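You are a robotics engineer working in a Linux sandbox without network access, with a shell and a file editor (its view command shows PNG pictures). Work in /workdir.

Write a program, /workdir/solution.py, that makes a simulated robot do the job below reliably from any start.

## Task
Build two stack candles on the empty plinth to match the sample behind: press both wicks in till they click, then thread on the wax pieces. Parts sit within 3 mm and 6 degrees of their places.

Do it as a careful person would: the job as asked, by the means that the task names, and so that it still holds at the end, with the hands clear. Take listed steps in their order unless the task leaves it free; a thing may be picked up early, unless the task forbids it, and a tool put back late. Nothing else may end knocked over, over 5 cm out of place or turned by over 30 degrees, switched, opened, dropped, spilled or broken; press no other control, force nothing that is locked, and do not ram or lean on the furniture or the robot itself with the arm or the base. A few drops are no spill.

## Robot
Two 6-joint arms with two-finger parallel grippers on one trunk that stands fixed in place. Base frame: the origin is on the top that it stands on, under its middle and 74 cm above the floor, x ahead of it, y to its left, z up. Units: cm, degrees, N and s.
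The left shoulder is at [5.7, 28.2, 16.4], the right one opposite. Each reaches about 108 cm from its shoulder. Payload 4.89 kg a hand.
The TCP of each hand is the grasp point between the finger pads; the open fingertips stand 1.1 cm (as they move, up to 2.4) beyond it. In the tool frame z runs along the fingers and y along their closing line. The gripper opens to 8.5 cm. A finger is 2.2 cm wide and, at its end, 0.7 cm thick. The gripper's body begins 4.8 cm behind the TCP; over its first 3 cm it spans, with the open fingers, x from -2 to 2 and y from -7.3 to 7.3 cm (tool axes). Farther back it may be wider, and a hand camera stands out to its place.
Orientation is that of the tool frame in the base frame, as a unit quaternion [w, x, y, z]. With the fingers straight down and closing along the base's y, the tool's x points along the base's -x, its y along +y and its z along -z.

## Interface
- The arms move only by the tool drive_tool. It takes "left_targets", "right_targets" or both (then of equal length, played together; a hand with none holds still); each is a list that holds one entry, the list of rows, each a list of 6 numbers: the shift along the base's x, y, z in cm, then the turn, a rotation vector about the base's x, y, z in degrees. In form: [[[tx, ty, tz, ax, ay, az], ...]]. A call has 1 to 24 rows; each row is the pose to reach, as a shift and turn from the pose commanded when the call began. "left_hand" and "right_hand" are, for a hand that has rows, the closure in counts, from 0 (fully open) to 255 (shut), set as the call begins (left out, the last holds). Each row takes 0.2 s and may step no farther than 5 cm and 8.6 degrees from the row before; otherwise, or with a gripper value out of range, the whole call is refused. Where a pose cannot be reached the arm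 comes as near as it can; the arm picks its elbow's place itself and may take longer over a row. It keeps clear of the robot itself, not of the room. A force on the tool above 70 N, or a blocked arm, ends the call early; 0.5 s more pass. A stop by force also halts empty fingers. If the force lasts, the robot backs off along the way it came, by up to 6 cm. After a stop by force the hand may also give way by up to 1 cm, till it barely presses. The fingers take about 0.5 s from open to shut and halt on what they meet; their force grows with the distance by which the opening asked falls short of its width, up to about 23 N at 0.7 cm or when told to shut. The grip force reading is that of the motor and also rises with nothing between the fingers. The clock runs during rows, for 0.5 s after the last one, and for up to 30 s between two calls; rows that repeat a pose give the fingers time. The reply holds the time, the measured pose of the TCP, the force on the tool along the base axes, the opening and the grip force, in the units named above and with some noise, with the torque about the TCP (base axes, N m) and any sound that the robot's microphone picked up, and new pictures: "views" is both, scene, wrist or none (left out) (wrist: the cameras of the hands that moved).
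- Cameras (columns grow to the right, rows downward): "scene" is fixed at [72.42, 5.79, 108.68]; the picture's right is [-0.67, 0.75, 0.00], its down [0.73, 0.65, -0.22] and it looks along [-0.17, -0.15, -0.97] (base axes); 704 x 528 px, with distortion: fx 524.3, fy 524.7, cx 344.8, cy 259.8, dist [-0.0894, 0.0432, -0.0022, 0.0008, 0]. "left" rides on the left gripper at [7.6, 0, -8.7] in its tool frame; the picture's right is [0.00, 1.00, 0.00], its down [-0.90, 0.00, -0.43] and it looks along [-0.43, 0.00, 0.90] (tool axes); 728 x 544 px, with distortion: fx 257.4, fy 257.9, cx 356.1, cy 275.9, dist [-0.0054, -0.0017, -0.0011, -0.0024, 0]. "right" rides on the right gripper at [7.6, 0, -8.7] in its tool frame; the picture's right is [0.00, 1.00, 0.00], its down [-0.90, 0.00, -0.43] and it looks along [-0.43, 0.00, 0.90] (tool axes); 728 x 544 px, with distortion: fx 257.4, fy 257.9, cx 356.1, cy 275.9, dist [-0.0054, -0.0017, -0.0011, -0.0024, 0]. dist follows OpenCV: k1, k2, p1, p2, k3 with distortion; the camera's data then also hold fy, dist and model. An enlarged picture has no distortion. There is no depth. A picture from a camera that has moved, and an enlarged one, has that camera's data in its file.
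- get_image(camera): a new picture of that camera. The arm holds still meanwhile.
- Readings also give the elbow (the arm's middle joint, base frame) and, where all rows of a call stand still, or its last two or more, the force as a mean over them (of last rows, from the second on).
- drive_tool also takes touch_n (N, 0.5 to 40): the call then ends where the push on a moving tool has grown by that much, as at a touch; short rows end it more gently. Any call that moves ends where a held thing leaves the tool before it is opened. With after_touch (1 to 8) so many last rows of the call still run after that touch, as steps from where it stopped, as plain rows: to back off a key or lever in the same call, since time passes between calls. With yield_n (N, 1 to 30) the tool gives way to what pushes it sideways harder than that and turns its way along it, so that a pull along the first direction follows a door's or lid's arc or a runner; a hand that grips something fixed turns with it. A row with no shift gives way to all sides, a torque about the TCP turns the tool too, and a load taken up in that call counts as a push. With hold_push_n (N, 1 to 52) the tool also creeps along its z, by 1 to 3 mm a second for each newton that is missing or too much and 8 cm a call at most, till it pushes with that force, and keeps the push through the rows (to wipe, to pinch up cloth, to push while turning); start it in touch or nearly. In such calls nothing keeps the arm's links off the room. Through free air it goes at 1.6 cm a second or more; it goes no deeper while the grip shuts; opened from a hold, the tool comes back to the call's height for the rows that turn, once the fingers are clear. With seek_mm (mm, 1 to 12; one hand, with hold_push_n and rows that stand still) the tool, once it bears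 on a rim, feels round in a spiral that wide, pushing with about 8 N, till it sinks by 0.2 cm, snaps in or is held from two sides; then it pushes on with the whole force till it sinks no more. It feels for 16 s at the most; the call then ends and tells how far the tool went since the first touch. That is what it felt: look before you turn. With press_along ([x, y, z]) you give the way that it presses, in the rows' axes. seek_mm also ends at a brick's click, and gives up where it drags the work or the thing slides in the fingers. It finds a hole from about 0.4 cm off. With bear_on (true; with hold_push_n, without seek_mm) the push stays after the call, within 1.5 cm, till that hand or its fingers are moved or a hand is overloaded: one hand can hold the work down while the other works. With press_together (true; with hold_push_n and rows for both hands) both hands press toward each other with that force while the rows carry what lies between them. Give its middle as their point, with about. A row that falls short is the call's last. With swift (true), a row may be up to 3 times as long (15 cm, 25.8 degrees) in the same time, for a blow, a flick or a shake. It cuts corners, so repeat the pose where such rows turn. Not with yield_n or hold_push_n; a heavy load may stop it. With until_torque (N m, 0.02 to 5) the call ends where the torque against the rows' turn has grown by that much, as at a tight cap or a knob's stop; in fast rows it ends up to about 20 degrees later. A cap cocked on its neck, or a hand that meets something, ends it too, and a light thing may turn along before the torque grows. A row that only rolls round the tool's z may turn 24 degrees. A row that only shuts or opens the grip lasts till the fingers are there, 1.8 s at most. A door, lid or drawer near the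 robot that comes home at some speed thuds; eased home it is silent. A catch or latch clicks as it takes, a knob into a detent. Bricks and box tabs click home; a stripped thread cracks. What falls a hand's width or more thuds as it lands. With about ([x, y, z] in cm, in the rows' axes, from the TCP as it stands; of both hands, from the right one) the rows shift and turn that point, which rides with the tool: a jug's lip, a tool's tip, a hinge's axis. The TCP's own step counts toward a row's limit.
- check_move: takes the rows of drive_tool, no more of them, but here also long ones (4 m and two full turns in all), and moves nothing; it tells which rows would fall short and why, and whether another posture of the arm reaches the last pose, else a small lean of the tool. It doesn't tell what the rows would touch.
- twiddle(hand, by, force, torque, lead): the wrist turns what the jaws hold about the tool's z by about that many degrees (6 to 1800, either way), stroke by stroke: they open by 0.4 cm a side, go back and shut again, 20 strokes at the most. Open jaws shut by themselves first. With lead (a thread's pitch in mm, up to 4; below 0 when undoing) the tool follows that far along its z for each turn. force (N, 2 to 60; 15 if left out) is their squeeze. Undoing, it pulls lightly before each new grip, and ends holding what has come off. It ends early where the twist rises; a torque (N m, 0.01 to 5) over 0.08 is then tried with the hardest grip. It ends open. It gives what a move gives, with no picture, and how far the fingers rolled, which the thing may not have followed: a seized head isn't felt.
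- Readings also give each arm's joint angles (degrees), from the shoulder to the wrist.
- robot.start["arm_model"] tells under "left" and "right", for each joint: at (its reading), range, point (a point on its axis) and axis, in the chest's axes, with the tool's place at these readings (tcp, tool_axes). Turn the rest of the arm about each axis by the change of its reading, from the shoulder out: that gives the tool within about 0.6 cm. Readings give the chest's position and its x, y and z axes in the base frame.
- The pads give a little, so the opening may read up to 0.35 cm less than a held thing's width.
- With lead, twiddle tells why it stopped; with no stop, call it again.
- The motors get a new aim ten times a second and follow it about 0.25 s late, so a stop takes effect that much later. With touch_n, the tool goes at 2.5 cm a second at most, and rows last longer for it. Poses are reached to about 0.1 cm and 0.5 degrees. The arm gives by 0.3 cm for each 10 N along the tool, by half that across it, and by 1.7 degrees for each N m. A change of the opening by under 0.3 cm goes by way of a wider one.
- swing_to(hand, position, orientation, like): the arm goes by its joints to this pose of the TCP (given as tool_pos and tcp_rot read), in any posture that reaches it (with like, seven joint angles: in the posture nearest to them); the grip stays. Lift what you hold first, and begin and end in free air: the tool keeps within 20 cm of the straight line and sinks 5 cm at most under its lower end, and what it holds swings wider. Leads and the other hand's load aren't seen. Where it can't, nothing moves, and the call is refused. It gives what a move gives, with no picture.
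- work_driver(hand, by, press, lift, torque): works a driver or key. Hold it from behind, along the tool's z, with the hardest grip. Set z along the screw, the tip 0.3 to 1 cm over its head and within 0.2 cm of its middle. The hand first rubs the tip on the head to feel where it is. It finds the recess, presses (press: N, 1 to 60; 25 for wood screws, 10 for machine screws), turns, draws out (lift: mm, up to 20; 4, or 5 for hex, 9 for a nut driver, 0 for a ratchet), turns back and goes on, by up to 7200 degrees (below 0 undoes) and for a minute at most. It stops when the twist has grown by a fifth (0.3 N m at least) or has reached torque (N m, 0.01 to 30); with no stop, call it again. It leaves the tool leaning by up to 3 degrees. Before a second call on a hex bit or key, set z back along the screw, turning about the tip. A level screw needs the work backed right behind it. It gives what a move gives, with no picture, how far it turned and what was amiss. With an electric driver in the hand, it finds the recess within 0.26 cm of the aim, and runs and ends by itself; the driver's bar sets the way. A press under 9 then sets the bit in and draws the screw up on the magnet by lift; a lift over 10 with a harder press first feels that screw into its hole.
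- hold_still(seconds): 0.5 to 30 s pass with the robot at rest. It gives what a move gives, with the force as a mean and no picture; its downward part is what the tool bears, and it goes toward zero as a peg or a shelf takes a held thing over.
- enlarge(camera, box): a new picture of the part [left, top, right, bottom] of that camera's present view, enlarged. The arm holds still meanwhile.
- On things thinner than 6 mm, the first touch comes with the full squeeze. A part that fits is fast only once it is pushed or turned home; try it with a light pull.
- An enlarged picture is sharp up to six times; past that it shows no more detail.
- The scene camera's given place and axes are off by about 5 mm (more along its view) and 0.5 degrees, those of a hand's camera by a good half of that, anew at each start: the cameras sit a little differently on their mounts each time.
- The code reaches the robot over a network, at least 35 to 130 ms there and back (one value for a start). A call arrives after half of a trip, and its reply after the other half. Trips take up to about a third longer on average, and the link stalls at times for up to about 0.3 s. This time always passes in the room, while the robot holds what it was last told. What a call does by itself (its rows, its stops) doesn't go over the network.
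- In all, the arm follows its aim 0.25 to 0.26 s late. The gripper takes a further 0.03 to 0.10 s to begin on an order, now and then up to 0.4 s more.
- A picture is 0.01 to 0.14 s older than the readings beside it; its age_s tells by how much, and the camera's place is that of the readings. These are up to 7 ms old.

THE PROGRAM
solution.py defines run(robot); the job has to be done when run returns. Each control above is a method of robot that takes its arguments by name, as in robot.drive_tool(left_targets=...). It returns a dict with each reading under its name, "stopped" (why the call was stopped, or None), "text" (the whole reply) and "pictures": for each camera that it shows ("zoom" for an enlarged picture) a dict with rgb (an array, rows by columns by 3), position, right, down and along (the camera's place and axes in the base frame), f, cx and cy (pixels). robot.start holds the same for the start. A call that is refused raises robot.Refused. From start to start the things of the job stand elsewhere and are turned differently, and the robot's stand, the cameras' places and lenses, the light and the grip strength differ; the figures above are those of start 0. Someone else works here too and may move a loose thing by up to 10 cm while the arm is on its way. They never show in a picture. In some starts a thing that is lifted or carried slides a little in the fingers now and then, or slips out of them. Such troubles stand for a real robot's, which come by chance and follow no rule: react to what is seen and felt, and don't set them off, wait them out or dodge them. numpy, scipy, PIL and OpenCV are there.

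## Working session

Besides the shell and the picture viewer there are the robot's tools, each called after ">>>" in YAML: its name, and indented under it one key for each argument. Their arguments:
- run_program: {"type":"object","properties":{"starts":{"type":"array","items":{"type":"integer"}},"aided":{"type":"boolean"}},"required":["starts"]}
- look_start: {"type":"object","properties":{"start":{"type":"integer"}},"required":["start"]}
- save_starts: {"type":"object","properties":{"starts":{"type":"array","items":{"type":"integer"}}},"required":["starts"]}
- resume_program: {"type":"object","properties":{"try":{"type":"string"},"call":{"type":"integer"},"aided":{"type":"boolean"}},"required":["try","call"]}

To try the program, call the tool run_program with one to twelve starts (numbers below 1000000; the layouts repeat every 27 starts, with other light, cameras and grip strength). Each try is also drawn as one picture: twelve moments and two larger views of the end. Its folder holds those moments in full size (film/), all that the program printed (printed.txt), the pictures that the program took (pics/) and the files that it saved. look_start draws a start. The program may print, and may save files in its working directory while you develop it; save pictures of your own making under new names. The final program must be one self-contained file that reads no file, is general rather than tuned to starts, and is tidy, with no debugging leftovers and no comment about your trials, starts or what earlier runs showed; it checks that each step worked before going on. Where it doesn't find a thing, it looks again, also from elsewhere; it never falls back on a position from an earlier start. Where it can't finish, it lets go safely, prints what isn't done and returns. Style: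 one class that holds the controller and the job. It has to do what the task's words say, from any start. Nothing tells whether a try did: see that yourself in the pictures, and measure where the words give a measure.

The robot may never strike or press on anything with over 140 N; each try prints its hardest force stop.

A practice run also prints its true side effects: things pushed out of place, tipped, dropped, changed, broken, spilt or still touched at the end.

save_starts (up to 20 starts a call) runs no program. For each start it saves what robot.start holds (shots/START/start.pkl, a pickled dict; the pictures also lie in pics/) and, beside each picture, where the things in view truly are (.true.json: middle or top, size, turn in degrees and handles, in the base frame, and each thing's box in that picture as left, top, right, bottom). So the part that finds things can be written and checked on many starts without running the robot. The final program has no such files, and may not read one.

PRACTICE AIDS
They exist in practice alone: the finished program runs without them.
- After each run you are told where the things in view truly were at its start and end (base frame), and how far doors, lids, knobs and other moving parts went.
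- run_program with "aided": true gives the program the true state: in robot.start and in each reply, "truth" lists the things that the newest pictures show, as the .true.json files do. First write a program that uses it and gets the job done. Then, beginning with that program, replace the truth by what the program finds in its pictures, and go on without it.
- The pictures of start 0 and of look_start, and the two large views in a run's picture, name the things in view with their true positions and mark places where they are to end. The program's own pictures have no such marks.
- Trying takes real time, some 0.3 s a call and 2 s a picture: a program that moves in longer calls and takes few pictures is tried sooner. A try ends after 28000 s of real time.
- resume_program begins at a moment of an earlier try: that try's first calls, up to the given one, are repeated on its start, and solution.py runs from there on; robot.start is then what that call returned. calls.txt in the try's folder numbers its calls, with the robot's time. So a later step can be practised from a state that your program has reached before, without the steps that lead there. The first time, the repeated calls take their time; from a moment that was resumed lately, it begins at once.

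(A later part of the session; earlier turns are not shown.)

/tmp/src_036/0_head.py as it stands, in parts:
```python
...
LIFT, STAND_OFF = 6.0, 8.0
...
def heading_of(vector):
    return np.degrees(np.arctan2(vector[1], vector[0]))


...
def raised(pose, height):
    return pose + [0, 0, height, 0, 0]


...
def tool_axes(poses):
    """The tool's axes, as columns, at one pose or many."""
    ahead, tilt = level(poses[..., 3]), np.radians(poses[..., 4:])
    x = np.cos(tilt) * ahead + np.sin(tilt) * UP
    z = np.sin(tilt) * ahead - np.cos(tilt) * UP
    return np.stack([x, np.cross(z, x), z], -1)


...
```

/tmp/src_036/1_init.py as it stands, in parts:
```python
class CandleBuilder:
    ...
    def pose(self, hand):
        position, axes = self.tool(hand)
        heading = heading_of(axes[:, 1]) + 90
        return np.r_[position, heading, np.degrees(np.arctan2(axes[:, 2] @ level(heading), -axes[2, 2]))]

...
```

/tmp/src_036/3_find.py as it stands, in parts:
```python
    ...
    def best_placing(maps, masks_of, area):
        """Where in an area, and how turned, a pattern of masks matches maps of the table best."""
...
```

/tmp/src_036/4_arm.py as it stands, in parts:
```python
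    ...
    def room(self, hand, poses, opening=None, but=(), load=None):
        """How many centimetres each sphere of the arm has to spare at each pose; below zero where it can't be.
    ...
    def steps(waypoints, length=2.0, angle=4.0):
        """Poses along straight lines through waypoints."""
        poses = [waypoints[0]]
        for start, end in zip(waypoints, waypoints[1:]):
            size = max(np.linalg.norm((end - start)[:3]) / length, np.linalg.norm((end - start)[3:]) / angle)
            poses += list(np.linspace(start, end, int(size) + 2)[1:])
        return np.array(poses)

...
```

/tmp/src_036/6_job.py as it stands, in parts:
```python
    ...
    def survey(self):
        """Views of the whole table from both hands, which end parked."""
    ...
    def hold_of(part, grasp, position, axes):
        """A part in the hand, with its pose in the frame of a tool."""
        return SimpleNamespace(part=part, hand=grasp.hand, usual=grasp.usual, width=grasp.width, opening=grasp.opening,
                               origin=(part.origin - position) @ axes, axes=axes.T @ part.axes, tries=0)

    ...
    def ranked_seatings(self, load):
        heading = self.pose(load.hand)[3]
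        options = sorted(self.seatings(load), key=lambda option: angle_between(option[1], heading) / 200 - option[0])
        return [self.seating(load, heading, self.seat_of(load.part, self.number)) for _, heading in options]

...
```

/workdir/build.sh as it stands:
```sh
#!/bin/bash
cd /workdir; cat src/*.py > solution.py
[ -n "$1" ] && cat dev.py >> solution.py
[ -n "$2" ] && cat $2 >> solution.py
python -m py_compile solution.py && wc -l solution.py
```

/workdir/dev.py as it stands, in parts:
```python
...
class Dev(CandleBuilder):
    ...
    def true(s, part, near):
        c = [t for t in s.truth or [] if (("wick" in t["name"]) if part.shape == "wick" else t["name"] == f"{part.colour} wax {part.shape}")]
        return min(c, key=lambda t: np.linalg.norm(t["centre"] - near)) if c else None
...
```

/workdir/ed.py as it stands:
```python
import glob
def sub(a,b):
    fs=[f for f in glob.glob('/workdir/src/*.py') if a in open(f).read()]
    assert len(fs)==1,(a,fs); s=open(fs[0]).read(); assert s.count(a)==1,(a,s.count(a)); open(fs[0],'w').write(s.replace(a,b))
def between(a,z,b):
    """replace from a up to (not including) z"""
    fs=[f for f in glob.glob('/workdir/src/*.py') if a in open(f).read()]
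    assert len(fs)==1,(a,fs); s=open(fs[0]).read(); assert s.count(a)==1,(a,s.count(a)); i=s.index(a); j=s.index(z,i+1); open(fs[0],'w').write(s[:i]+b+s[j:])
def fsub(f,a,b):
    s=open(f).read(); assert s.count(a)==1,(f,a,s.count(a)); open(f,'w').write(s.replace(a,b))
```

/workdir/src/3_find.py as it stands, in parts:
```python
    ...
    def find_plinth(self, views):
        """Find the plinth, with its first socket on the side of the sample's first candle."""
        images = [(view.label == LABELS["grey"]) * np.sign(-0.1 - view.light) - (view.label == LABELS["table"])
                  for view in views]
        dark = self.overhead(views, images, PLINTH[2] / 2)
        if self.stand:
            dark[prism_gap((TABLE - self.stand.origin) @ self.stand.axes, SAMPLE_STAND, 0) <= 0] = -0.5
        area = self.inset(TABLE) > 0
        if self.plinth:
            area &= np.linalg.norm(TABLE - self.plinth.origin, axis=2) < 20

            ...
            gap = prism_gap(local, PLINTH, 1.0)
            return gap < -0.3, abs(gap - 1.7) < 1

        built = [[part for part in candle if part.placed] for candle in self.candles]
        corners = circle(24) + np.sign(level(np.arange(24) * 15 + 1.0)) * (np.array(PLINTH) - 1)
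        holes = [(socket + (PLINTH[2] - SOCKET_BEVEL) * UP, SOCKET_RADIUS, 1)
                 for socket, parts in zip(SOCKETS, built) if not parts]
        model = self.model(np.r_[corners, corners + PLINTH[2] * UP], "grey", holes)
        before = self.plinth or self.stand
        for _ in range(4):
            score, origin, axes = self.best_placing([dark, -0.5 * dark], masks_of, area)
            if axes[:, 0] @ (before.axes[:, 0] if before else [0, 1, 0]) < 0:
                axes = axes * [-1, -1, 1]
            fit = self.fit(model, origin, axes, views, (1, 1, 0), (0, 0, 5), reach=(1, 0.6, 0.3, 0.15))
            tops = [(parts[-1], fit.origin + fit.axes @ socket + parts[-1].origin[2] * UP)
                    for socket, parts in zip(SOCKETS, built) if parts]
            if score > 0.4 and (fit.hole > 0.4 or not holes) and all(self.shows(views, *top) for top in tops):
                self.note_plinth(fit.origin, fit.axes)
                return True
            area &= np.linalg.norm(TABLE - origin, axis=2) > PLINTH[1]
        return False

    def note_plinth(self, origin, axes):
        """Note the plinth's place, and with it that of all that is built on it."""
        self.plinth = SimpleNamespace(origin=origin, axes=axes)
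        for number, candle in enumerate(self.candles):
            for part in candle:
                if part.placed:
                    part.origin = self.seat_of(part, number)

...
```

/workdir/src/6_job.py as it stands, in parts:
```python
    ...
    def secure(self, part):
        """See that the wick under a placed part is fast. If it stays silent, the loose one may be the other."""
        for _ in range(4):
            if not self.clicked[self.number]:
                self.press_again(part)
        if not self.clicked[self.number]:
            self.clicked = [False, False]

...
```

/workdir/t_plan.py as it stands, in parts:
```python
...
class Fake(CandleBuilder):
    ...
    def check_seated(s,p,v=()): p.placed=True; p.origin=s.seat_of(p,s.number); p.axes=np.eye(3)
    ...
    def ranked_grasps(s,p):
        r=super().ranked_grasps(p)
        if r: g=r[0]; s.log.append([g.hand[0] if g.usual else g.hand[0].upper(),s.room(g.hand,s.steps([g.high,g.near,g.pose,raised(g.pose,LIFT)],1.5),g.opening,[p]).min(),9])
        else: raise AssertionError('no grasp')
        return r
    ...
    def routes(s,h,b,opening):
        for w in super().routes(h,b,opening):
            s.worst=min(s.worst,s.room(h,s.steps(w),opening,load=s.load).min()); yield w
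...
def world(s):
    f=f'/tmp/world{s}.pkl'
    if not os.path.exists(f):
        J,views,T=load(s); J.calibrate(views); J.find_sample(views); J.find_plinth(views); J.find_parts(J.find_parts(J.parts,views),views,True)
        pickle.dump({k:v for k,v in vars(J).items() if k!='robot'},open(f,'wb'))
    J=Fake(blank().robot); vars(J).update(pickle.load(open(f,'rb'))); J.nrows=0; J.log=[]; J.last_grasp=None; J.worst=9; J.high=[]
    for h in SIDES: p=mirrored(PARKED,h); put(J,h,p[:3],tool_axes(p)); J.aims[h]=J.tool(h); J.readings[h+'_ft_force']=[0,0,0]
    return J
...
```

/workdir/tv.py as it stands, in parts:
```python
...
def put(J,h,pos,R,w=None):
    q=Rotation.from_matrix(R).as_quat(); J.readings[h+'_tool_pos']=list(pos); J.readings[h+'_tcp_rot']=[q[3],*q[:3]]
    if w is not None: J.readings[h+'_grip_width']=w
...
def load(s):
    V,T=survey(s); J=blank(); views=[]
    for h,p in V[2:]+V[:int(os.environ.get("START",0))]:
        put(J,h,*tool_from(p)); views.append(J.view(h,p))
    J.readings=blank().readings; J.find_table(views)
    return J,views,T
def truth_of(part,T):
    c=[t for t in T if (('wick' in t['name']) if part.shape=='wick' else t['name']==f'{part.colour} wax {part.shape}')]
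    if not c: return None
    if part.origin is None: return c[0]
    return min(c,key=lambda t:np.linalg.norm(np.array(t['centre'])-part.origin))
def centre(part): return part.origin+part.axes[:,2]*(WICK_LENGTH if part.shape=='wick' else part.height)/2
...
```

>>> run_program:
  starts: [1000,1002,1004,1006,1007,1009,1013,1015,1018,1021]

```text
start 1000: the program ran to its end; ended at 522 s after 373 calls; force stops 0; side effects: none; picture: runs/036_start1000/film.png
truly, at the start (base frame, cm): candle plinth middle [34.0, -12.8, 1.0], turned 85.0 degrees; green wax disc middle [53.6, -9.0, 0.8], turned -78.0 degrees; pink wax ball middle [33.0, 35.5, 1.7], turned 96.0 degrees; yellow wax spindle middle [54.1, 13.1, 1.2], turned 159.0 degrees; purple wax drum middle [30.0, -40.8, 1.4], turned -151.0 degrees; orange wax cone middle [51.4, 30.1, 1.4], turned -58.0 degrees; cream wax dome middle [46.8, 6.0, 1.0], turned 149.0 degrees; orange wax drum middle [59.4, 33.0, 1.4], turned 160.0 degrees; pink wax spindle middle [42.5, -40.4, 1.2], turned 158.0 degrees; blue wax disc middle [60.5, 21.0, 0.8], turned 6.0 degrees; green wax cone middle [54.5, -24.5, 1.4], turned 92.0 degrees; yellow wax ball middle [49.7, -33.4, 1.7], turned -169.0 degrees; purple wax dome middle [42.9, 17.5, 1.0], turned 13.0 degrees; brass footed wick middle [46.5, -24.5, 9.1], turned 85.0 degrees; brass footed wick middle [37.2, 10.0, 9.1], turned -140.0 degrees
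truly, at the end (base frame, cm): candle plinth middle [34.0, -12.8, 1.0], turned 85.0 degrees; green wax disc middle [33.6, -17.8, 3.7], turned -91.0 degrees; pink wax ball middle [33.6, -17.8, 6.2], turned 82.0 degrees; yellow wax spindle middle [33.5, -17.8, 9.1], turned 165.0 degrees; purple wax drum middle [33.5, -17.9, 11.7], turned -166.0 degrees; orange wax cone middle [33.6, -17.8, 14.5], turned -51.0 degrees; cream wax dome middle [33.6, -17.8, 16.9], turned 142.0 degrees; orange wax drum middle [34.4, -7.9, 4.3], turned 152.0 degrees; pink wax spindle middle [34.6, -7.8, 6.9], turned -86.0 degrees; blue wax disc middle [34.6, -7.9, 8.9], turned 79.0 degrees; green wax cone middle [34.4, -7.8, 11.1], turned 104.0 degrees; yellow wax ball middle [34.5, -7.9, 14.2], turned -175.0 degrees; purple wax dome middle [34.5, -7.8, 16.9], turned 38.0 degrees; brass footed wick middle [34.5, -7.8, 10.3], turned 39.0 degrees; brass footed wick middle [33.5, -17.8, 10.3], turned -125.0 degrees
The pink spindle slipped out of the fingers.
Candle 1: done
Candle 2: done

start 1002: the program ran to its end; ended at 476 s after 363 calls; force stops 0; side effects: none; picture: runs/036_start1002/film.png
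truly, at the start (base frame, cm): candle plinth middle [31.6, -14.1, 1.0], turned 108.0 degrees; green wax disc middle [44.3, -65.5, 0.8], turned 166.0 degrees; pink wax ball middle [28.2, 5.2, 1.7], turned -140.0 degrees; yellow wax spindle middle [41.8, 4.8, 1.2], turned -64.0 degrees; purple wax drum middle [46.6, -22.9, 1.4], turned -13.0 degrees; orange wax cone middle [46.9, -16.7, 1.4], turned 94.0 degrees; cream wax dome middle [52.7, -13.5, 1.0], turned 163.0 degrees; orange wax drum middle [39.3, -14.8, 1.4], turned -30.0 degrees; pink wax spindle middle [40.5, -42.9, 1.2], turned 100.0 degrees; blue wax disc middle [52.4, 21.7, 0.8], turned 66.0 degrees; green wax cone middle [18.3, -7.1, 1.4], turned -103.0 degrees; yellow wax ball middle [40.5, -22.9, 1.7], turned 9.0 degrees; purple wax dome middle [46.4, 14.0, 1.0], turned 80.0 degrees; brass footed wick middle [22.0, -34.0, 9.1], turned 70.0 degrees; brass footed wick middle [43.3, -4.6, 9.1], turned 67.0 degrees
truly, at the end (base frame, cm): candle plinth middle [31.6, -14.1, 1.0], turned 107.0 degrees; green wax disc middle [33.2, -18.8, 3.7], turned 170.0 degrees; pink wax ball middle [33.1, -18.9, 6.2], turned -175.0 degrees; yellow wax spindle middle [33.1, -18.9, 9.1], turned -67.0 degrees; purple wax drum middle [33.2, -18.9, 11.7], turned -4.0 degrees; orange wax cone middle [33.1, -18.9, 14.5], turned 72.0 degrees; cream wax dome middle [33.2, -18.9, 16.9], turned 165.0 degrees; orange wax drum middle [30.2, -9.4, 4.3], turned -14.0 degrees; pink wax spindle middle [30.2, -9.4, 6.9], turned 105.0 degrees; blue wax disc middle [30.1, -9.3, 8.9], turned 96.0 degrees; green wax cone middle [30.1, -9.3, 11.1], turned -127.0 degrees; yellow wax ball middle [30.2, -9.3, 14.2], turned 69.0 degrees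; purple wax dome middle [30.2, -9.4, 16.9], turned 124.0 degrees; brass footed wick middle [33.1, -18.9, 10.3], turned 38.0 degrees; brass footed wick middle [30.1, -9.3, 10.3], turned 82.0 degrees
Candle 1: done
Candle 2: done

start 1004: the program ran to its end; ended at 501 s after 343 calls; force stops 0; side effects: none; picture: runs/036_start1004/film.png
truly, at the start (base frame, cm): candle plinth middle [21.3, -13.2, 1.0], turned -6.0 degrees; green wax disc middle [49.4, -20.7, 0.8], turned 176.0 degrees; pink wax ball middle [41.7, 10.1, 1.7], turned 56.0 degrees; yellow wax spindle middle [50.9, 9.1, 1.2], turned -133.0 degrees; purple wax drum middle [46.4, -36.1, 1.4], turned -153.0 degrees; orange wax cone middle [23.4, 25.6, 1.4], turned -21.0 degrees; cream wax dome middle [39.2, -40.9, 1.0], turned 155.0 degrees; orange wax drum middle [14.7, 3.4, 1.4], turned -162.0 degrees; pink wax spindle middle [50.1, -43.6, 1.2], turned 111.0 degrees; blue wax disc middle [51.7, 25.2, 0.8], turned -74.0 degrees; green wax cone middle [51.7, -6.0, 1.4], turned -115.0 degrees; yellow wax ball middle [35.7, -49.4, 1.7], turned -28.0 degrees; purple wax dome middle [38.9, 27.7, 1.0], turned -145.0 degrees; brass footed wick middle [42.1, -21.7, 9.1], turned 103.0 degrees; brass footed wick middle [41.2, -6.0, 9.1], turned 36.0 degrees
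truly, at the end (base frame, cm): candle plinth middle [21.3, -13.2, 1.0], turned -6.0 degrees; green wax disc middle [26.3, -13.6, 3.7], turned -178.0 degrees; pink wax ball middle [26.3, -13.7, 6.2], turned 29.0 degrees; yellow wax spindle middle [26.2, -13.8, 9.1], turned -140.0 degrees; purple wax drum middle [26.2, -13.7, 11.7], turned -139.0 degrees; orange wax cone middle [26.3, -13.8, 14.5], turned -11.0 degrees; cream wax dome middle [26.3, -13.7, 16.9], turned 148.0 degrees; orange wax drum middle [16.3, -12.7, 4.3], turned -145.0 degrees; pink wax spindle middle [16.3, -12.7, 6.9], turned -139.0 degrees; blue wax disc middle [16.3, -12.5, 8.9], turned 57.0 degrees; green wax cone middle [16.3, -12.5, 11.1], turned -123.0 degrees; yellow wax ball middle [16.2, -12.7, 14.2], turned 4.0 degrees; purple wax dome middle [16.3, -12.6, 16.9], turned -58.0 degrees; brass footed wick middle [16.3, -12.6, 10.3], turned 87.0 degrees; brass footed wick middle [26.3, -13.7, 10.3], turned 32.0 degrees
Candle 1: done
Candle 2: done

start 1006: the program ran to its end; ended at 494 s after 370 calls; force stops 0; side effects: none; picture: runs/036_start1006/film.png
truly, at the start (base frame, cm): candle plinth middle [38.7, 12.2, 1.0], turned 9.0 degrees; green wax disc middle [37.1, -22.4, 0.8], turned 105.0 degrees; pink wax ball middle [39.2, 24.8, 1.7], turned 178.0 degrees; yellow wax spindle middle [49.2, 44.3, 1.2], turned 54.0 degrees; purple wax drum middle [51.8, -30.0, 1.4], turned -149.0 degrees; orange wax cone middle [55.3, 22.6, 1.4], turned -151.0 degrees; cream wax dome middle [40.7, -13.1, 1.0], turned 107.0 degrees; orange wax drum middle [25.7, 49.5, 1.4], turned 51.0 degrees; pink wax spindle middle [55.7, -17.6, 1.2], turned -110.0 degrees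; blue wax disc middle [56.3, 32.7, 0.8], turned 123.0 degrees; green wax cone middle [38.2, -2.0, 1.4], turned 101.0 degrees; yellow wax ball middle [52.8, 6.2, 1.7], turned -4.0 degrees; purple wax dome middle [45.0, 4.6, 1.0], turned 45.0 degrees; brass footed wick middle [28.3, -18.1, 7.5], turned -28.0 degrees; brass footed wick middle [29.5, 31.3, 9.1], turned -17.0 degrees; finished sample middle [24.9, 3.1, 12.2], turned 106.0 degrees
truly, at the end (base frame, cm): candle plinth middle [38.7, 12.2, 1.0], turned 9.0 degrees; green wax disc middle [43.7, 13.0, 3.7], turned 79.0 degrees; pink wax ball middle [43.7, 12.9, 6.2], turned -176.0 degrees; yellow wax spindle middle [43.6, 13.1, 9.1], turned 108.0 degrees; purple wax drum middle [43.6, 13.0, 11.7], turned -145.0 degrees; orange wax cone middle [43.6, 13.0, 14.5], turned -154.0 degrees; cream wax dome middle [43.6, 13.0, 16.9], turned 108.0 degrees; orange wax drum middle [33.8, 11.5, 4.3], turned 0.0 degrees; pink wax spindle middle [33.8, 11.5, 6.9], turned 144.0 degrees; blue wax disc middle [33.8, 11.4, 8.9], turned 46.0 degrees; green wax cone middle [33.8, 11.3, 11.1], turned 82.0 degrees; yellow wax ball middle [33.8, 11.3, 14.2], turned -22.0 degrees; purple wax dome middle [33.8, 11.3, 16.9], turned 100.0 degrees; brass footed wick middle [43.6, 13.0, 10.3], turned -176.0 degrees; brass footed wick middle [33.8, 11.4, 10.3], turned -17.0 degrees
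The yellow spindle slipped out of the fingers.
Candle 1: done
Candle 2: done

start 1007: the program ran to its end; ended at 536 s after 368 calls; force stops 0; side effects: none; picture: runs/036_start1007/film.png
truly, at the start (base frame, cm): candle plinth middle [32.0, 1.0, 1.0], turned 90.0 degrees; green wax disc middle [35.8, -31.3, 0.8], turned 118.0 degrees; pink wax ball middle [53.5, 40.6, 1.7], turned -93.0 degrees; yellow wax spindle middle [23.9, 22.7, 1.2], turned -43.0 degrees; purple wax drum middle [50.2, -6.9, 1.4], turned -93.0 degrees; orange wax cone middle [48.8, 22.1, 1.4], turned -40.0 degrees; cream wax dome middle [55.1, -40.8, 1.0], turned -154.0 degrees; orange wax drum middle [23.8, 4.0, 1.4], turned 86.0 degrees; pink wax spindle middle [50.7, -23.9, 1.2], turned 3.0 degrees; blue wax disc middle [54.5, 30.3, 0.8], turned 158.0 degrees; green wax cone middle [50.8, 1.1, 1.4], turned -175.0 degrees; yellow wax ball middle [43.5, -14.0, 1.7], turned -44.0 degrees; purple wax dome middle [43.4, -6.5, 1.0], turned 156.0 degrees; brass footed wick middle [35.2, -17.4, 9.1], turned 126.0 degrees; brass footed wick middle [47.5, 8.2, 9.1], turned -171.0 degrees
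truly, at the end (base frame, cm): candle plinth middle [32.0, 1.0, 1.0], turned 90.0 degrees; green wax disc middle [32.1, -4.0, 3.7], turned 126.0 degrees; pink wax ball middle [32.0, -4.0, 6.2], turned -112.0 degrees; yellow wax spindle middle [32.0, -3.9, 9.1], turned -32.0 degrees; purple wax drum middle [32.1, -4.1, 11.7], turned -123.0 degrees; orange wax cone middle [32.1, -3.9, 14.5], turned -49.0 degrees; cream wax dome middle [32.1, -4.0, 16.9], turned -159.0 degrees; orange wax drum middle [32.0, 6.0, 4.3], turned 110.0 degrees; pink wax spindle middle [32.1, 6.0, 6.9], turned -6.0 degrees; blue wax disc middle [32.1, 6.1, 8.9], turned 149.0 degrees; green wax cone middle [32.0, 6.0, 11.1], turned -177.0 degrees; yellow wax ball middle [32.1, 6.0, 14.2], turned -36.0 degrees; purple wax dome middle [32.1, 6.0, 16.9], turned 145.0 degrees; brass footed wick middle [32.0, -4.0, 10.3], turned 141.0 degrees; brass footed wick middle [32.0, 6.0, 10.3], turned -171.0 degrees
Candle 1: done
Candle 2: done

start 1009: the program ran to its end; ended at 723 s after 489 calls; force stops 0; side effects: none; picture: runs/036_start1009/film.png
truly, at the start (base frame, cm): candle plinth middle [26.7, -10.6, 1.0], turned 94.0 degrees; green wax disc middle [51.4, -41.6, 0.8], turned -102.0 degrees; pink wax ball middle [18.1, 17.0, 1.7], turned 166.0 degrees; yellow wax spindle middle [43.3, 6.0, 1.2], turned 32.0 degrees; purple wax drum middle [32.1, -29.7, 1.4], turned -85.0 degrees; orange wax cone middle [40.3, -14.5, 1.4], turned -13.0 degrees; cream wax dome middle [51.1, -7.1, 1.0], turned -51.0 degrees; orange wax drum middle [40.4, -27.3, 1.4], turned 43.0 degrees; pink wax spindle middle [32.3, -37.3, 1.2], turned -44.0 degrees; blue wax disc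 middle [41.3, 33.5, 0.8], turned -31.0 degrees; green wax cone middle [52.4, 1.0, 1.4], turned 71.0 degrees; yellow wax ball middle [34.5, -6.4, 1.7], turned 169.0 degrees; purple wax dome middle [45.0, 15.1, 1.0], turned 128.0 degrees; brass footed wick middle [21.6, -36.0, 9.1], turned 113.0 degrees; brass footed wick middle [31.6, 6.5, 9.1], turned 92.0 degrees
truly, at the end (base frame, cm): candle plinth middle [26.7, -10.6, 1.0], turned 94.0 degrees; green wax disc middle [27.1, -15.6, 3.7], turned -162.0 degrees; pink wax ball middle [27.0, -15.5, 6.2], turned 168.0 degrees; yellow wax spindle middle [26.9, -15.5, 9.1], turned -155.0 degrees; purple wax drum middle [27.0, -15.6, 11.7], turned -93.0 degrees; orange wax cone middle [27.0, -15.5, 14.5], turned -5.0 degrees; cream wax dome middle [27.0, -15.6, 16.9], turned -126.0 degrees; orange wax drum middle [26.3, -5.5, 4.3], turned 56.0 degrees; pink wax spindle middle [26.4, -5.7, 6.9], turned -54.0 degrees; blue wax disc middle [26.4, -5.7, 8.9], turned -25.0 degrees; green wax cone middle [26.3, -5.6, 11.1], turned 80.0 degrees; yellow wax ball middle [26.3, -5.5, 14.2], turned 174.0 degrees; purple wax dome middle [26.4, -5.5, 16.9], turned 122.0 degrees; brass footed wick middle [27.0, -15.6, 10.3], turned 113.0 degrees; brass footed wick middle [26.3, -5.6, 10.3], turned 92.0 degrees
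The yellow spindle slipped out of the fingers.
Trouble with the cream dome: stopped in row 11 (left hand): the held thing left the tool; the commanded pose is now the measured one
The cream dome slipped out of the fingers.
Candle 1: done
Candle 2: done

start 1013: the program ran to its end; ended at 456 s after 332 calls; force stops 0; side effects: none; picture: runs/036_start1013/film.png
truly, at the start (base frame, cm): candle plinth middle [43.3, 8.1, 1.0], turned 101.0 degrees; green wax disc middle [58.5, -1.3, 0.8], turned 133.0 degrees; pink wax ball middle [57.5, 41.8, 1.7], turned -60.0 degrees; yellow wax spindle middle [53.8, 27.1, 1.2], turned 84.0 degrees; purple wax drum middle [48.5, -25.5, 1.4], turned -91.0 degrees; orange wax cone middle [16.5, 38.3, 1.4], turned -14.0 degrees; cream wax dome middle [51.5, 18.1, 1.0], turned -82.0 degrees; orange wax drum middle [54.9, 35.3, 1.4], turned 178.0 degrees; pink wax spindle middle [55.3, 12.5, 1.2], turned -27.0 degrees; blue wax disc middle [31.8, 32.2, 0.8], turned 141.0 degrees; green wax cone middle [43.6, -5.7, 1.4], turned 130.0 degrees; yellow wax ball middle [51.5, 3.3, 1.7], turned -17.0 degrees; purple wax dome middle [57.2, 19.4, 1.0], turned 58.0 degrees; brass footed wick middle [36.3, -11.1, 9.1], turned 99.0 degrees; brass footed wick middle [38.6, 32.1, 9.1], turned -84.0 degrees
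truly, at the end (base frame, cm): candle plinth middle [43.3, 8.1, 1.0], turned 101.0 degrees; green wax disc middle [44.4, 3.2, 3.7], turned 124.0 degrees; pink wax ball middle [44.3, 3.1, 6.2], turned -70.0 degrees; yellow wax spindle middle [44.3, 3.1, 9.1], turned 74.0 degrees; purple wax drum middle [44.3, 3.2, 11.7], turned -111.0 degrees; orange wax cone middle [44.4, 3.2, 14.5], turned -14.0 degrees; cream wax dome middle [44.4, 3.2, 16.9], turned -107.0 degrees; orange wax drum middle [42.3, 13.0, 4.3], turned -140.0 degrees; pink wax spindle middle [42.3, 13.1, 6.9], turned 17.0 degrees; blue wax disc middle [42.3, 13.1, 8.9], turned 145.0 degrees; green wax cone middle [42.5, 13.0, 11.1], turned -130.0 degrees; yellow wax ball middle [42.4, 13.1, 14.2], turned -27.0 degrees; purple wax dome middle [42.4, 12.9, 16.9], turned 53.0 degrees; brass footed wick middle [42.4, 13.0, 10.3], turned 143.0 degrees; brass footed wick middle [44.3, 3.2, 10.3], turned -114.0 degrees
Trouble with the orange cone: the arm fell short of its aim
Candle 1: done
Candle 2: done

start 1015: the program ran to its end; ended at 466 s after 338 calls; force stops 0; side effects: none; picture: runs/036_start1015/film.png
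truly, at the start (base frame, cm): candle plinth middle [11.3, -1.5, 1.0], turned 89.0 degrees; green wax disc middle [38.4, -2.2, 0.8], turned 127.0 degrees; pink wax ball middle [36.1, 40.9, 1.7], turned 21.0 degrees; yellow wax spindle middle [40.1, 14.4, 1.2], turned -24.0 degrees; purple wax drum middle [30.1, -3.3, 1.4], turned 17.0 degrees; orange wax cone middle [34.9, 7.0, 1.4], turned -101.0 degrees; cream wax dome middle [19.2, -26.9, 1.0], turned -17.0 degrees; orange wax drum middle [24.9, 9.4, 1.4], turned -126.0 degrees; pink wax spindle middle [22.1, -18.1, 1.2], turned 125.0 degrees; blue wax disc middle [16.5, 34.0, 0.8], turned -148.0 degrees; green wax cone middle [32.6, -22.0, 1.4], turned -170.0 degrees; yellow wax ball middle [5.8, -28.6, 1.7], turned 164.0 degrees; purple wax dome middle [24.2, 29.4, 1.0], turned 37.0 degrees; brass footed wick middle [9.2, -18.4, 9.1], turned 62.0 degrees; brass footed wick middle [12.7, 18.2, 9.1], turned 129.0 degrees
truly, at the end (base frame, cm): candle plinth middle [11.3, -1.5, 1.0], turned 89.0 degrees; green wax disc middle [11.2, -6.5, 3.7], turned 131.0 degrees; pink wax ball middle [11.4, -6.5, 6.2], turned 31.0 degrees; yellow wax spindle middle [11.3, -6.5, 9.1], turned -30.0 degrees; purple wax drum middle [11.3, -6.6, 11.7], turned 22.0 degrees; orange wax cone middle [11.3, -6.6, 14.5], turned -86.0 degrees; cream wax dome middle [11.2, -6.5, 16.9], turned -16.0 degrees; orange wax drum middle [11.3, 3.4, 4.3], turned 171.0 degrees; pink wax spindle middle [11.3, 3.4, 6.9], turned 120.0 degrees; blue wax disc middle [11.3, 3.5, 8.9], turned -112.0 degrees; green wax cone middle [11.4, 3.5, 11.1], turned -178.0 degrees; yellow wax ball middle [11.4, 3.5, 14.2], turned 115.0 degrees; purple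 wax dome middle [11.4, 3.5, 16.9], turned 36.0 degrees; brass footed wick middle [11.3, -6.5, 10.3], turned 32.0 degrees; brass footed wick middle [11.4, 3.5, 10.3], turned 127.0 degrees
Candle 1: done
Candle 2: done

start 1018: the program ran to its end; ended at 447 s after 327 calls; force stops 0; side effects: none; picture: runs/036_start1018/film.png
truly, at the start (base frame, cm): candle plinth middle [37.4, 4.4, 1.0], turned 99.0 degrees; green wax disc middle [52.3, 15.1, 0.8], turned -128.0 degrees; pink wax ball middle [29.5, 48.5, 1.7], turned -139.0 degrees; yellow wax spindle middle [58.1, 1.1, 1.2], turned 65.0 degrees; purple wax drum middle [51.2, -9.2, 1.4], turned -98.0 degrees; orange wax cone middle [54.4, 31.2, 1.4], turned 137.0 degrees; cream wax dome middle [41.0, -30.8, 1.0], turned 59.0 degrees; orange wax drum middle [37.9, 21.5, 1.4], turned 20.0 degrees; pink wax spindle middle [34.0, -19.2, 1.2], turned -10.0 degrees; blue wax disc middle [40.2, 32.9, 0.8], turned 11.0 degrees; green wax cone middle [43.9, 5.7, 1.4], turned -46.0 degrees; yellow wax ball middle [51.9, -29.0, 1.7], turned 113.0 degrees; purple wax dome middle [25.5, 26.1, 1.0], turned -126.0 degrees; brass footed wick middle [46.4, -5.2, 9.1], turned 93.0 degrees; brass footed wick middle [31.7, 28.4, 9.1], turned 75.0 degrees; finished sample middle [27.4, 2.4, 12.2], turned 98.0 degrees
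truly, at the end (base frame, cm): candle plinth middle [37.4, 4.4, 1.0], turned 99.0 degrees; green wax disc middle [38.1, -0.6, 3.7], turned -130.0 degrees; pink wax ball middle [38.1, -0.6, 6.2], turned -127.0 degrees; yellow wax spindle middle [38.2, -0.5, 9.1], turned 61.0 degrees; purple wax drum middle [38.3, -0.5, 11.7], turned -98.0 degrees; orange wax cone middle [38.3, -0.6, 14.5], turned 128.0 degrees; cream wax dome middle [38.3, -0.5, 16.9], turned 37.0 degrees; orange wax drum middle [36.6, 9.3, 4.3], turned 3.0 degrees; pink wax spindle middle [36.6, 9.3, 6.9], turned -19.0 degrees; blue wax disc middle [36.6, 9.3, 8.9], turned 10.0 degrees; green wax cone middle [36.6, 9.3, 11.1], turned -56.0 degrees; yellow wax ball middle [36.5, 9.4, 14.2], turned 124.0 degrees; purple wax dome middle [36.5, 9.3, 16.9], turned -129.0 degrees; brass footed wick middle [38.2, -0.6, 10.3], turned 154.0 degrees; brass footed wick middle [36.6, 9.3, 10.3], turned 61.0 degrees
Candle 1: done
Candle 2: done

start 1021: the program ran to its end; ended at 519 s after 378 calls; force stops 0; side effects: none; picture: runs/036_start1021/film.png
truly, at the start (base frame, cm): candle plinth middle [15.4, 11.6, 1.0], turned 44.0 degrees; green wax disc middle [36.2, -3.3, 0.8], turned 66.0 degrees; pink wax ball middle [41.5, 9.6, 1.7], turned 159.0 degrees; yellow wax spindle middle [63.0, 18.2, 1.2], turned -98.0 degrees; purple wax drum middle [15.0, -8.5, 1.4], turned 101.0 degrees; orange wax cone middle [56.0, 31.9, 1.4], turned -77.0 degrees; cream wax dome middle [30.8, 1.9, 1.0], turned -16.0 degrees; orange wax drum middle [28.1, 19.2, 1.4], turned -46.0 degrees; pink wax spindle middle [23.2, -12.9, 1.2], turned 165.0 degrees; blue wax disc middle [48.6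, 25.5, 0.8], turned -40.0 degrees; green wax cone middle [25.4, 6.6, 1.4], turned 98.0 degrees; yellow wax ball middle [18.1, -28.7, 1.7], turned -178.0 degrees; purple wax dome middle [35.5, 15.5, 1.0], turned 5.0 degrees; brass footed wick middle [19.6, -1.7, 9.1], turned 41.0 degrees; brass footed wick middle [38.1, 23.9, 9.1], turned 47.0 degrees
truly, at the end (base frame, cm): candle plinth middle [15.4, 11.6, 1.0], turned 44.0 degrees; green wax disc middle [11.9, 8.1, 3.7], turned 62.0 degrees; pink wax ball middle [11.8, 8.2, 6.2], turned 147.0 degrees; yellow wax spindle middle [11.8, 8.1, 9.1], turned -107.0 degrees; purple wax drum middle [11.9, 8.2, 11.7], turned 93.0 degrees; orange wax cone middle [11.8, 8.1, 14.5], turned -74.0 degrees; cream wax dome middle [11.9, 8.1, 16.9], turned -10.0 degrees; orange wax drum middle [19.1, 15.1, 4.3], turned -131.0 degrees; pink wax spindle middle [19.0, 15.0, 6.9], turned 165.0 degrees; blue wax disc middle [19.0, 15.1, 8.9], turned 7.0 degrees; green wax cone middle [19.1, 15.0, 11.1], turned 99.0 degrees; yellow wax ball middle [19.1, 15.1, 14.2], turned -179.0 degrees; purple wax dome middle [19.0, 15.2, 16.9], turned -3.0 degrees; brass footed wick middle [19.0, 15.1, 10.3], turned 42.0 degrees; brass footed wick middle [11.8, 8.2, 10.3], turned 48.0 degrees
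Candle 1: done
Candle 2: done
```

```bash
cd /workdir; python - <<'EOF'
import json,glob
for s in range(27):
    T={}
    for f in glob.glob(f'shots/{s}/**/*.true.json',recursive=True):
        d=json.load(open(f)); d=d if isinstance(d,list) else d.get('things',d)
        for t in d: T[t['name']]=t
    p=T.get('candle plinth'); q=T.get('finished sample')
    print(s,p and (p['centre'][:2],p['yaw']),q and (q['centre'],q['yaw']))
EOF
ls runs/036_start1009/film; python - <<'EOF'
import glob,cv2,numpy as np
ims=[]
for r in sorted(glob.glob('/workdir/runs/036_*')):
    fs=sorted((f for f in glob.glob(r+'/pics/*.png') if 'scene' not in f),key=lambda f:int(f.split('/')[-1].split('_')[0]))
    for f in (fs[-1],):
        im=cv2.imread(f)[30:400,160:560].copy(); cv2.putText(im,r[-4:],(5,25),0,.8,(255,255,255),2); ims.append(im)
cv2.imwrite('/workdir/pics/a.png',np.vstack([np.hstack(ims[:5]),np.hstack(ims[5:])]))
EOF
```

```text
0 ([32.5, -5.8], 83.0) None
1 ([34.0, -12.8], 85.0) None
2 ([30.0, -13.1], 90.0) None
3 ([31.6, -14.1], 108.0) None
4 ([30.7, -1.9], 79.0) None
5 ([21.3, -13.2], -6.0) None
6 ([31.1, 0.9], 88.0) None
7 ([38.7, 12.2], 9.0) ([24.9, 3.1, 12.2], 106.0)
8 ([32.0, 1.0], 90.0) None
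9 ([30.2, -11.5], 78.0) None
10 ([26.7, -10.6], 94.0) None
11 ([44.4, -8.9], 64.0) ([33.2, -9.0, 12.2], 64.0)
12 ([30.6, 10.8], 92.0) None
13 ([31.0, 5.5], 81.0) None
14 ([43.3, 8.1], 101.0) ([31.7, 15.4, 12.2], 95.0)
15 ([26.7, -17.9], 74.0) ([19.2, 3.4, 12.2], 91.0)
16 ([11.3, -1.5], 89.0) None
17 ([30.6, -4.5], 97.0) None
18 ([35.3, -2.0], 97.0) None
19 ([37.4, 4.4], 99.0) ([27.4, 2.4, 12.2], 98.0)
20 ([36.5, -1.2], 78.0) ([16.5, 7.6, 12.2], 74.0)
21 ([39.4, 0.7], 169.0) None
22 ([15.4, 11.6], 44.0) None
23 ([21.3, -14.7], 134.0) None
24 ([30.3, -7.9], 96.0) None
25 ([30.6, 13.3], 82.0) ([15.7, 20.5, 12.2], 70.0)
26 ([27.7, -14.3], 106.0) None
00_0s.png
01_22s.png
02_58s.png
03_87s.png
04_127s.png
05_164s.png
06_240s.png
07_299s.png
08_420s.png
09_521s.png
10_682s.png
11_723s.png
```

View /workdir/pics/a.png

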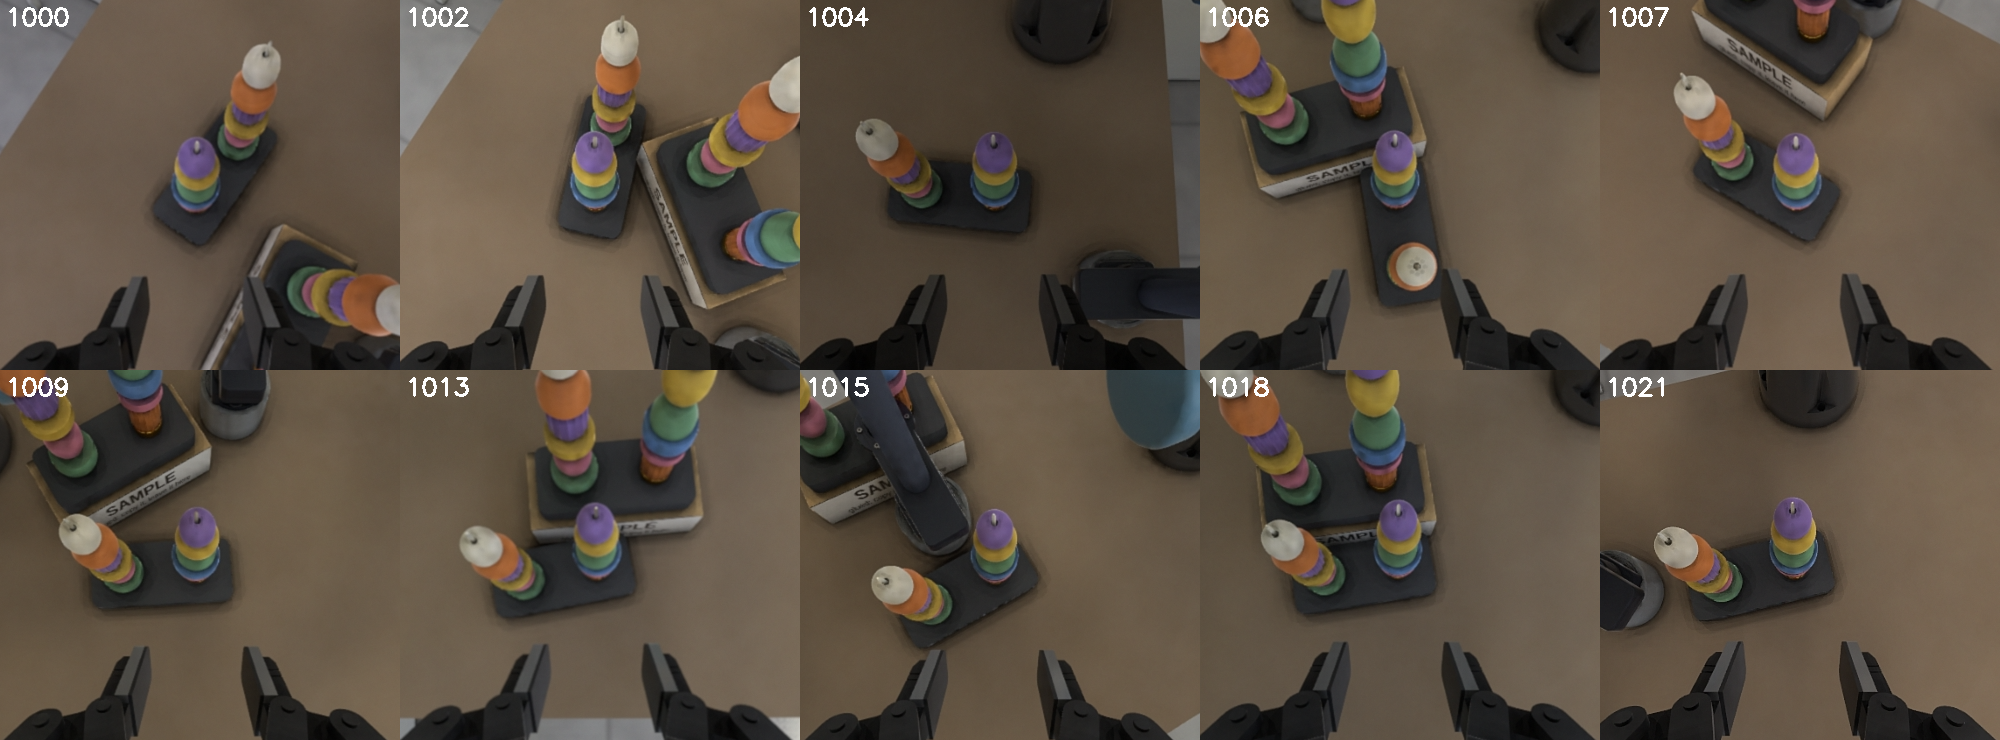

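```bash
cd /workdir && sed -n 283,297p runs/035_start122/calls.txt; cat > /tmp/t.py <<'EOF'
import sys; sys.path.insert(0,'/workdir')
from t_plan import *
for s in (5,7,21,3,22,23):
    J=world(27+s); print(s,round(heading_of(J.plinth.axes[:,0]),1),J.stand and round(heading_of(J.stand.axes[:,0])),round(heading_of(J.table.axes[:,0])))
J=world(27+14)
for n,c in enumerate(J.candles):
    J.number=n
    for p in c[:5+n*0-(n==0)*0]:
        if p.name!='orange cone': J.check_seated(p)
J.number=0; p=J.candles[0][5]; g=J.ranked_grasps(p)[0]; print(g.hand,g.pose.round(1))
a=raised(g.pose,LIFT); J.load=J.hold_of(p,g,g.pose[:3],tool_axes(g.pose)); p.origin=None; put(J,g.hand,a[:3],tool_axes(a),4.3)
goal=J.ranked_seatings(J.load)[0][0]
for i,w in zip(range(8),J.routes(g.hand,goal,None)):
    r=J.room(g.hand,J.steps(w),None,load=J.load); print(i,np.round(w).tolist(),r.min().round(1),np.unravel_index(r.argmin(),r.shape),r.shape)
EOF
python /tmp/t.py
```

```text
283 393.7 s drive_tool
284 394.7 s drive_tool
285 395.5 s drive_tool
286 395.9 s check_move
287 395.9 s check_move
288 396.0 s check_move
289 396.1 s check_move
290 396.2 s check_move
291 398.2 s check_move
292 402.8 s drive_tool
293 404.8 s drive_tool
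294 404.9 s enlarge
295 406.4 s drive_tool
296 406.5 s enlarge
297 407.9 s drive_tool
5 173.7 None 90
7 -170.8 105 90
21 169.4 90 90
3 107.2 140 91
22 43.9 None 45
23 133.7 160 135
left [ 17.2  38.3   2.6 165.   50. ]
0 [[17.0, 38.0, 9.0, 165.0, 50.0], [17.0, 38.0, 24.0, 165.0, 50.0], [45.0, 30.0, 24.0, 165.0, 20.0], [52.0, 7.0, 24.0, 165.0, 50.0], [52.0, 7.0, 23.0, 165.0, 50.0]] 0.5 (np.int64(0), np.int64(51)) (38, 87)
1 [[17.0, 38.0, 9.0, 165.0, 50.0], [22.0, 43.0, 12.0, 159.0, 35.0], [42.0, 28.0, 25.0, 174.0, 31.0], [46.0, -2.0, 27.0, 175.0, 46.0], [52.0, 7.0, 23.0, 165.0, 50.0]] 0.5 (np.int64(0), np.int64(51)) (42, 87)
2 [[17.0, 38.0, 9.0, 165.0, 50.0], [24.0, 43.0, 16.0, 185.0, 51.0], [43.0, 24.0, 32.0, 148.0, 50.0], [52.0, 14.0, 29.0, 159.0, 31.0], [52.0, 7.0, 23.0, 165.0, 50.0]] 0.5 (np.int64(0), np.int64(51)) (36, 87)
3 [[17.0, 38.0, 9.0, 165.0, 50.0], [29.0, 49.0, 20.0, 154.0, 47.0], [43.0, 30.0, 20.0, 145.0, 48.0], [52.0, 6.0, 34.0, 167.0, 40.0], [52.0, 7.0, 23.0, 165.0, 50.0]] 0.5 (np.int64(0), np.int64(51)) (44, 87)
4 [[17.0, 38.0, 9.0, 165.0, 50.0], [27.0, 40.0, 23.0, 169.0, 43.0], [39.0, 26.0, 25.0, 137.0, 35.0], [50.0, 16.0, 35.0, 143.0, 56.0], [52.0, 7.0, 23.0, 165.0, 50.0]] 0.5 (np.int64(0), np.int64(51)) (38, 87)
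5 [[17.0, 38.0, 9.0, 165.0, 50.0], [22.0, 33.0, 17.0, 146.0, 38.0], [44.0, 30.0, 30.0, 180.0, 49.0], [40.0, 12.0, 32.0, 174.0, 35.0], [52.0, 7.0, 23.0, 165.0, 50.0]] 0.5 (np.int64(0), np.int64(51)) (38, 87)
6 [[17.0, 38.0, 9.0, 165.0, 50.0], [20.0, 30.0, 27.0, 164.0, 53.0], [46.0, 30.0, 19.0, 187.0, 44.0], [55.0, 15.0, 31.0, 170.0, 43.0], [52.0, 7.0, 23.0, 165.0, 50.0]] 0.5 (np.int64(0), np.int64(51)) (43, 87)
7 [[17.0, 38.0, 9.0, 165.0, 50.0], [21.0, 35.0, 24.0, 159.0, 49.0], [28.0, 28.0, 31.0, 180.0, 50.0], [45.0, 8.0, 27.0, 193.0, 44.0], [52.0, 7.0, 23.0, 165.0, 50.0]] 0.5 (np.int64(0), np.int64(51)) (38, 87)
```

```bash
cd /workdir && python - <<'EOF'
from ed import *
sub('''        before = self.plinth or self.stand
        for _ in range(4):
            score, origin, axes = self.best_placing([dark, -0.5 * dark], masks_of, area)
            if axes[:, 0] @ (before.axes[:, 0] if before else [0, 1, 0]) < 0:
                axes = axes * [-1, -1, 1]
            fit = self.fit(model, origin, axes, views, (1, 1, 0), (0, 0, 5), reach=(1, 0.6, 0.3, 0.15))
''','''        for _ in range(4):
            score, origin, axes = self.best_placing([dark, -0.5 * dark], masks_of, area)
            fit = self.fit(model, origin, self.sided(axes), views, (1, 1, 0), (0, 0, 5), reach=(1, 0.6, 0.3, 0.15))
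''')
sub('''                self.note_plinth(fit.origin, fit.axes)
                return True
''','''                self.note_plinth(fit.origin, self.sided(fit.axes))
                return True
''')
sub('''        """Find the plinth, with its first socket on the side of the sample's first candle."""
''','''        """Find the plinth: a dark slab with two sockets, or with what has been built in them."""
''')
sub('''    def note_plinth(self, origin, axes):''','''    def sided(self, axes):
        """The plinth's axes, turned so that its first socket is on the side of the sample's first candle.

        Where the sample doesn't tell, the first socket is the one to the right or, of two in line, the nearer.
        """
        known = self.plinth or self.stand
        way = known.axes[:, 0] if known and abs(axes[:, 0] @ known.axes[:, 0]) > 0.4 else (0.15, 1, 0)
        return axes if axes[:, 0] @ way > 0 else axes * [-1, -1, 1]

    def note_plinth(self, origin, axes):''')
EOF
awk 'length>120' src/*.py; rm -f /tmp/world*.pkl; cat > /tmp/t.py <<'EOF'
import sys; sys.path.insert(0,'/workdir')
from t_plan import *
for s in eval(sys.argv[1]):
    J=world(s); T=survey(s)[1]; t=[x for x in T if x['name']=='candle plinth'][0]
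    e=[np.linalg.norm(centre(p)-truth_of(p,T)['centre']) if p.origin is not None and truth_of(p,T) else -1 for p in J.parts]
    print(s-27,round(heading_of(J.plinth.axes[:,0])-t['yaw'],1),np.round(max(e),1),sum(p.origin is None for p in J.parts),end=' | ',flush=True)
EOF
export OMP_NUM_THREADS=1 OPENBLAS_NUM_THREADS=1; (python /tmp/t.py "range(27,40)" > /tmp/p1.txt 2>&1 &) ; python /tmp/t.py "range(40,54)" > /tmp/p2.txt 2>&1; sleep 10; cat /tmp/p1.txt /tmp/p2.txt
```

```text
0 0.3 0.6 0 | 1 -0.4 0.2 0 | 2 0.1 0.2 0 | 3 -0.8 0.4 0 | 4 1.0 0.4 0 | 5 -0.3 0.4 0 | 6 -0.1 0.3 0 | 7 0.2 0.3 0 | 8 -0.0 0.2 0 | 9 -0.4 0.3 0 | 10 -0.1 0.4 0 | 11 0.5 0.2 0 | 12 0.4 0.2 0 | 13 0.1 0.4 0 | 14 0.1 0.3 0 | 15 0.1 0.1 0 | 16 0.5 0.4 0 | 17 -0.4 0.1 0 | 18 0.6 0.4 0 | 19 0.3 0.3 0 | 20 0.3 0.3 0 | 21 0.4 0.4 0 | 22 -0.1 0.4 0 | 23 -0.3 0.3 0 | 24 -0.0 0.3 0 | 25 0.2 0.4 0 | 26 0.1 0.2 0 | 
```

```bash
cd /workdir && ./build.sh && md5sum solution.py; cp -r src /tmp/src_037
```

```text
1341 solution.py
8579a253fc4819d9bb1b03b754111232  solution.py
```

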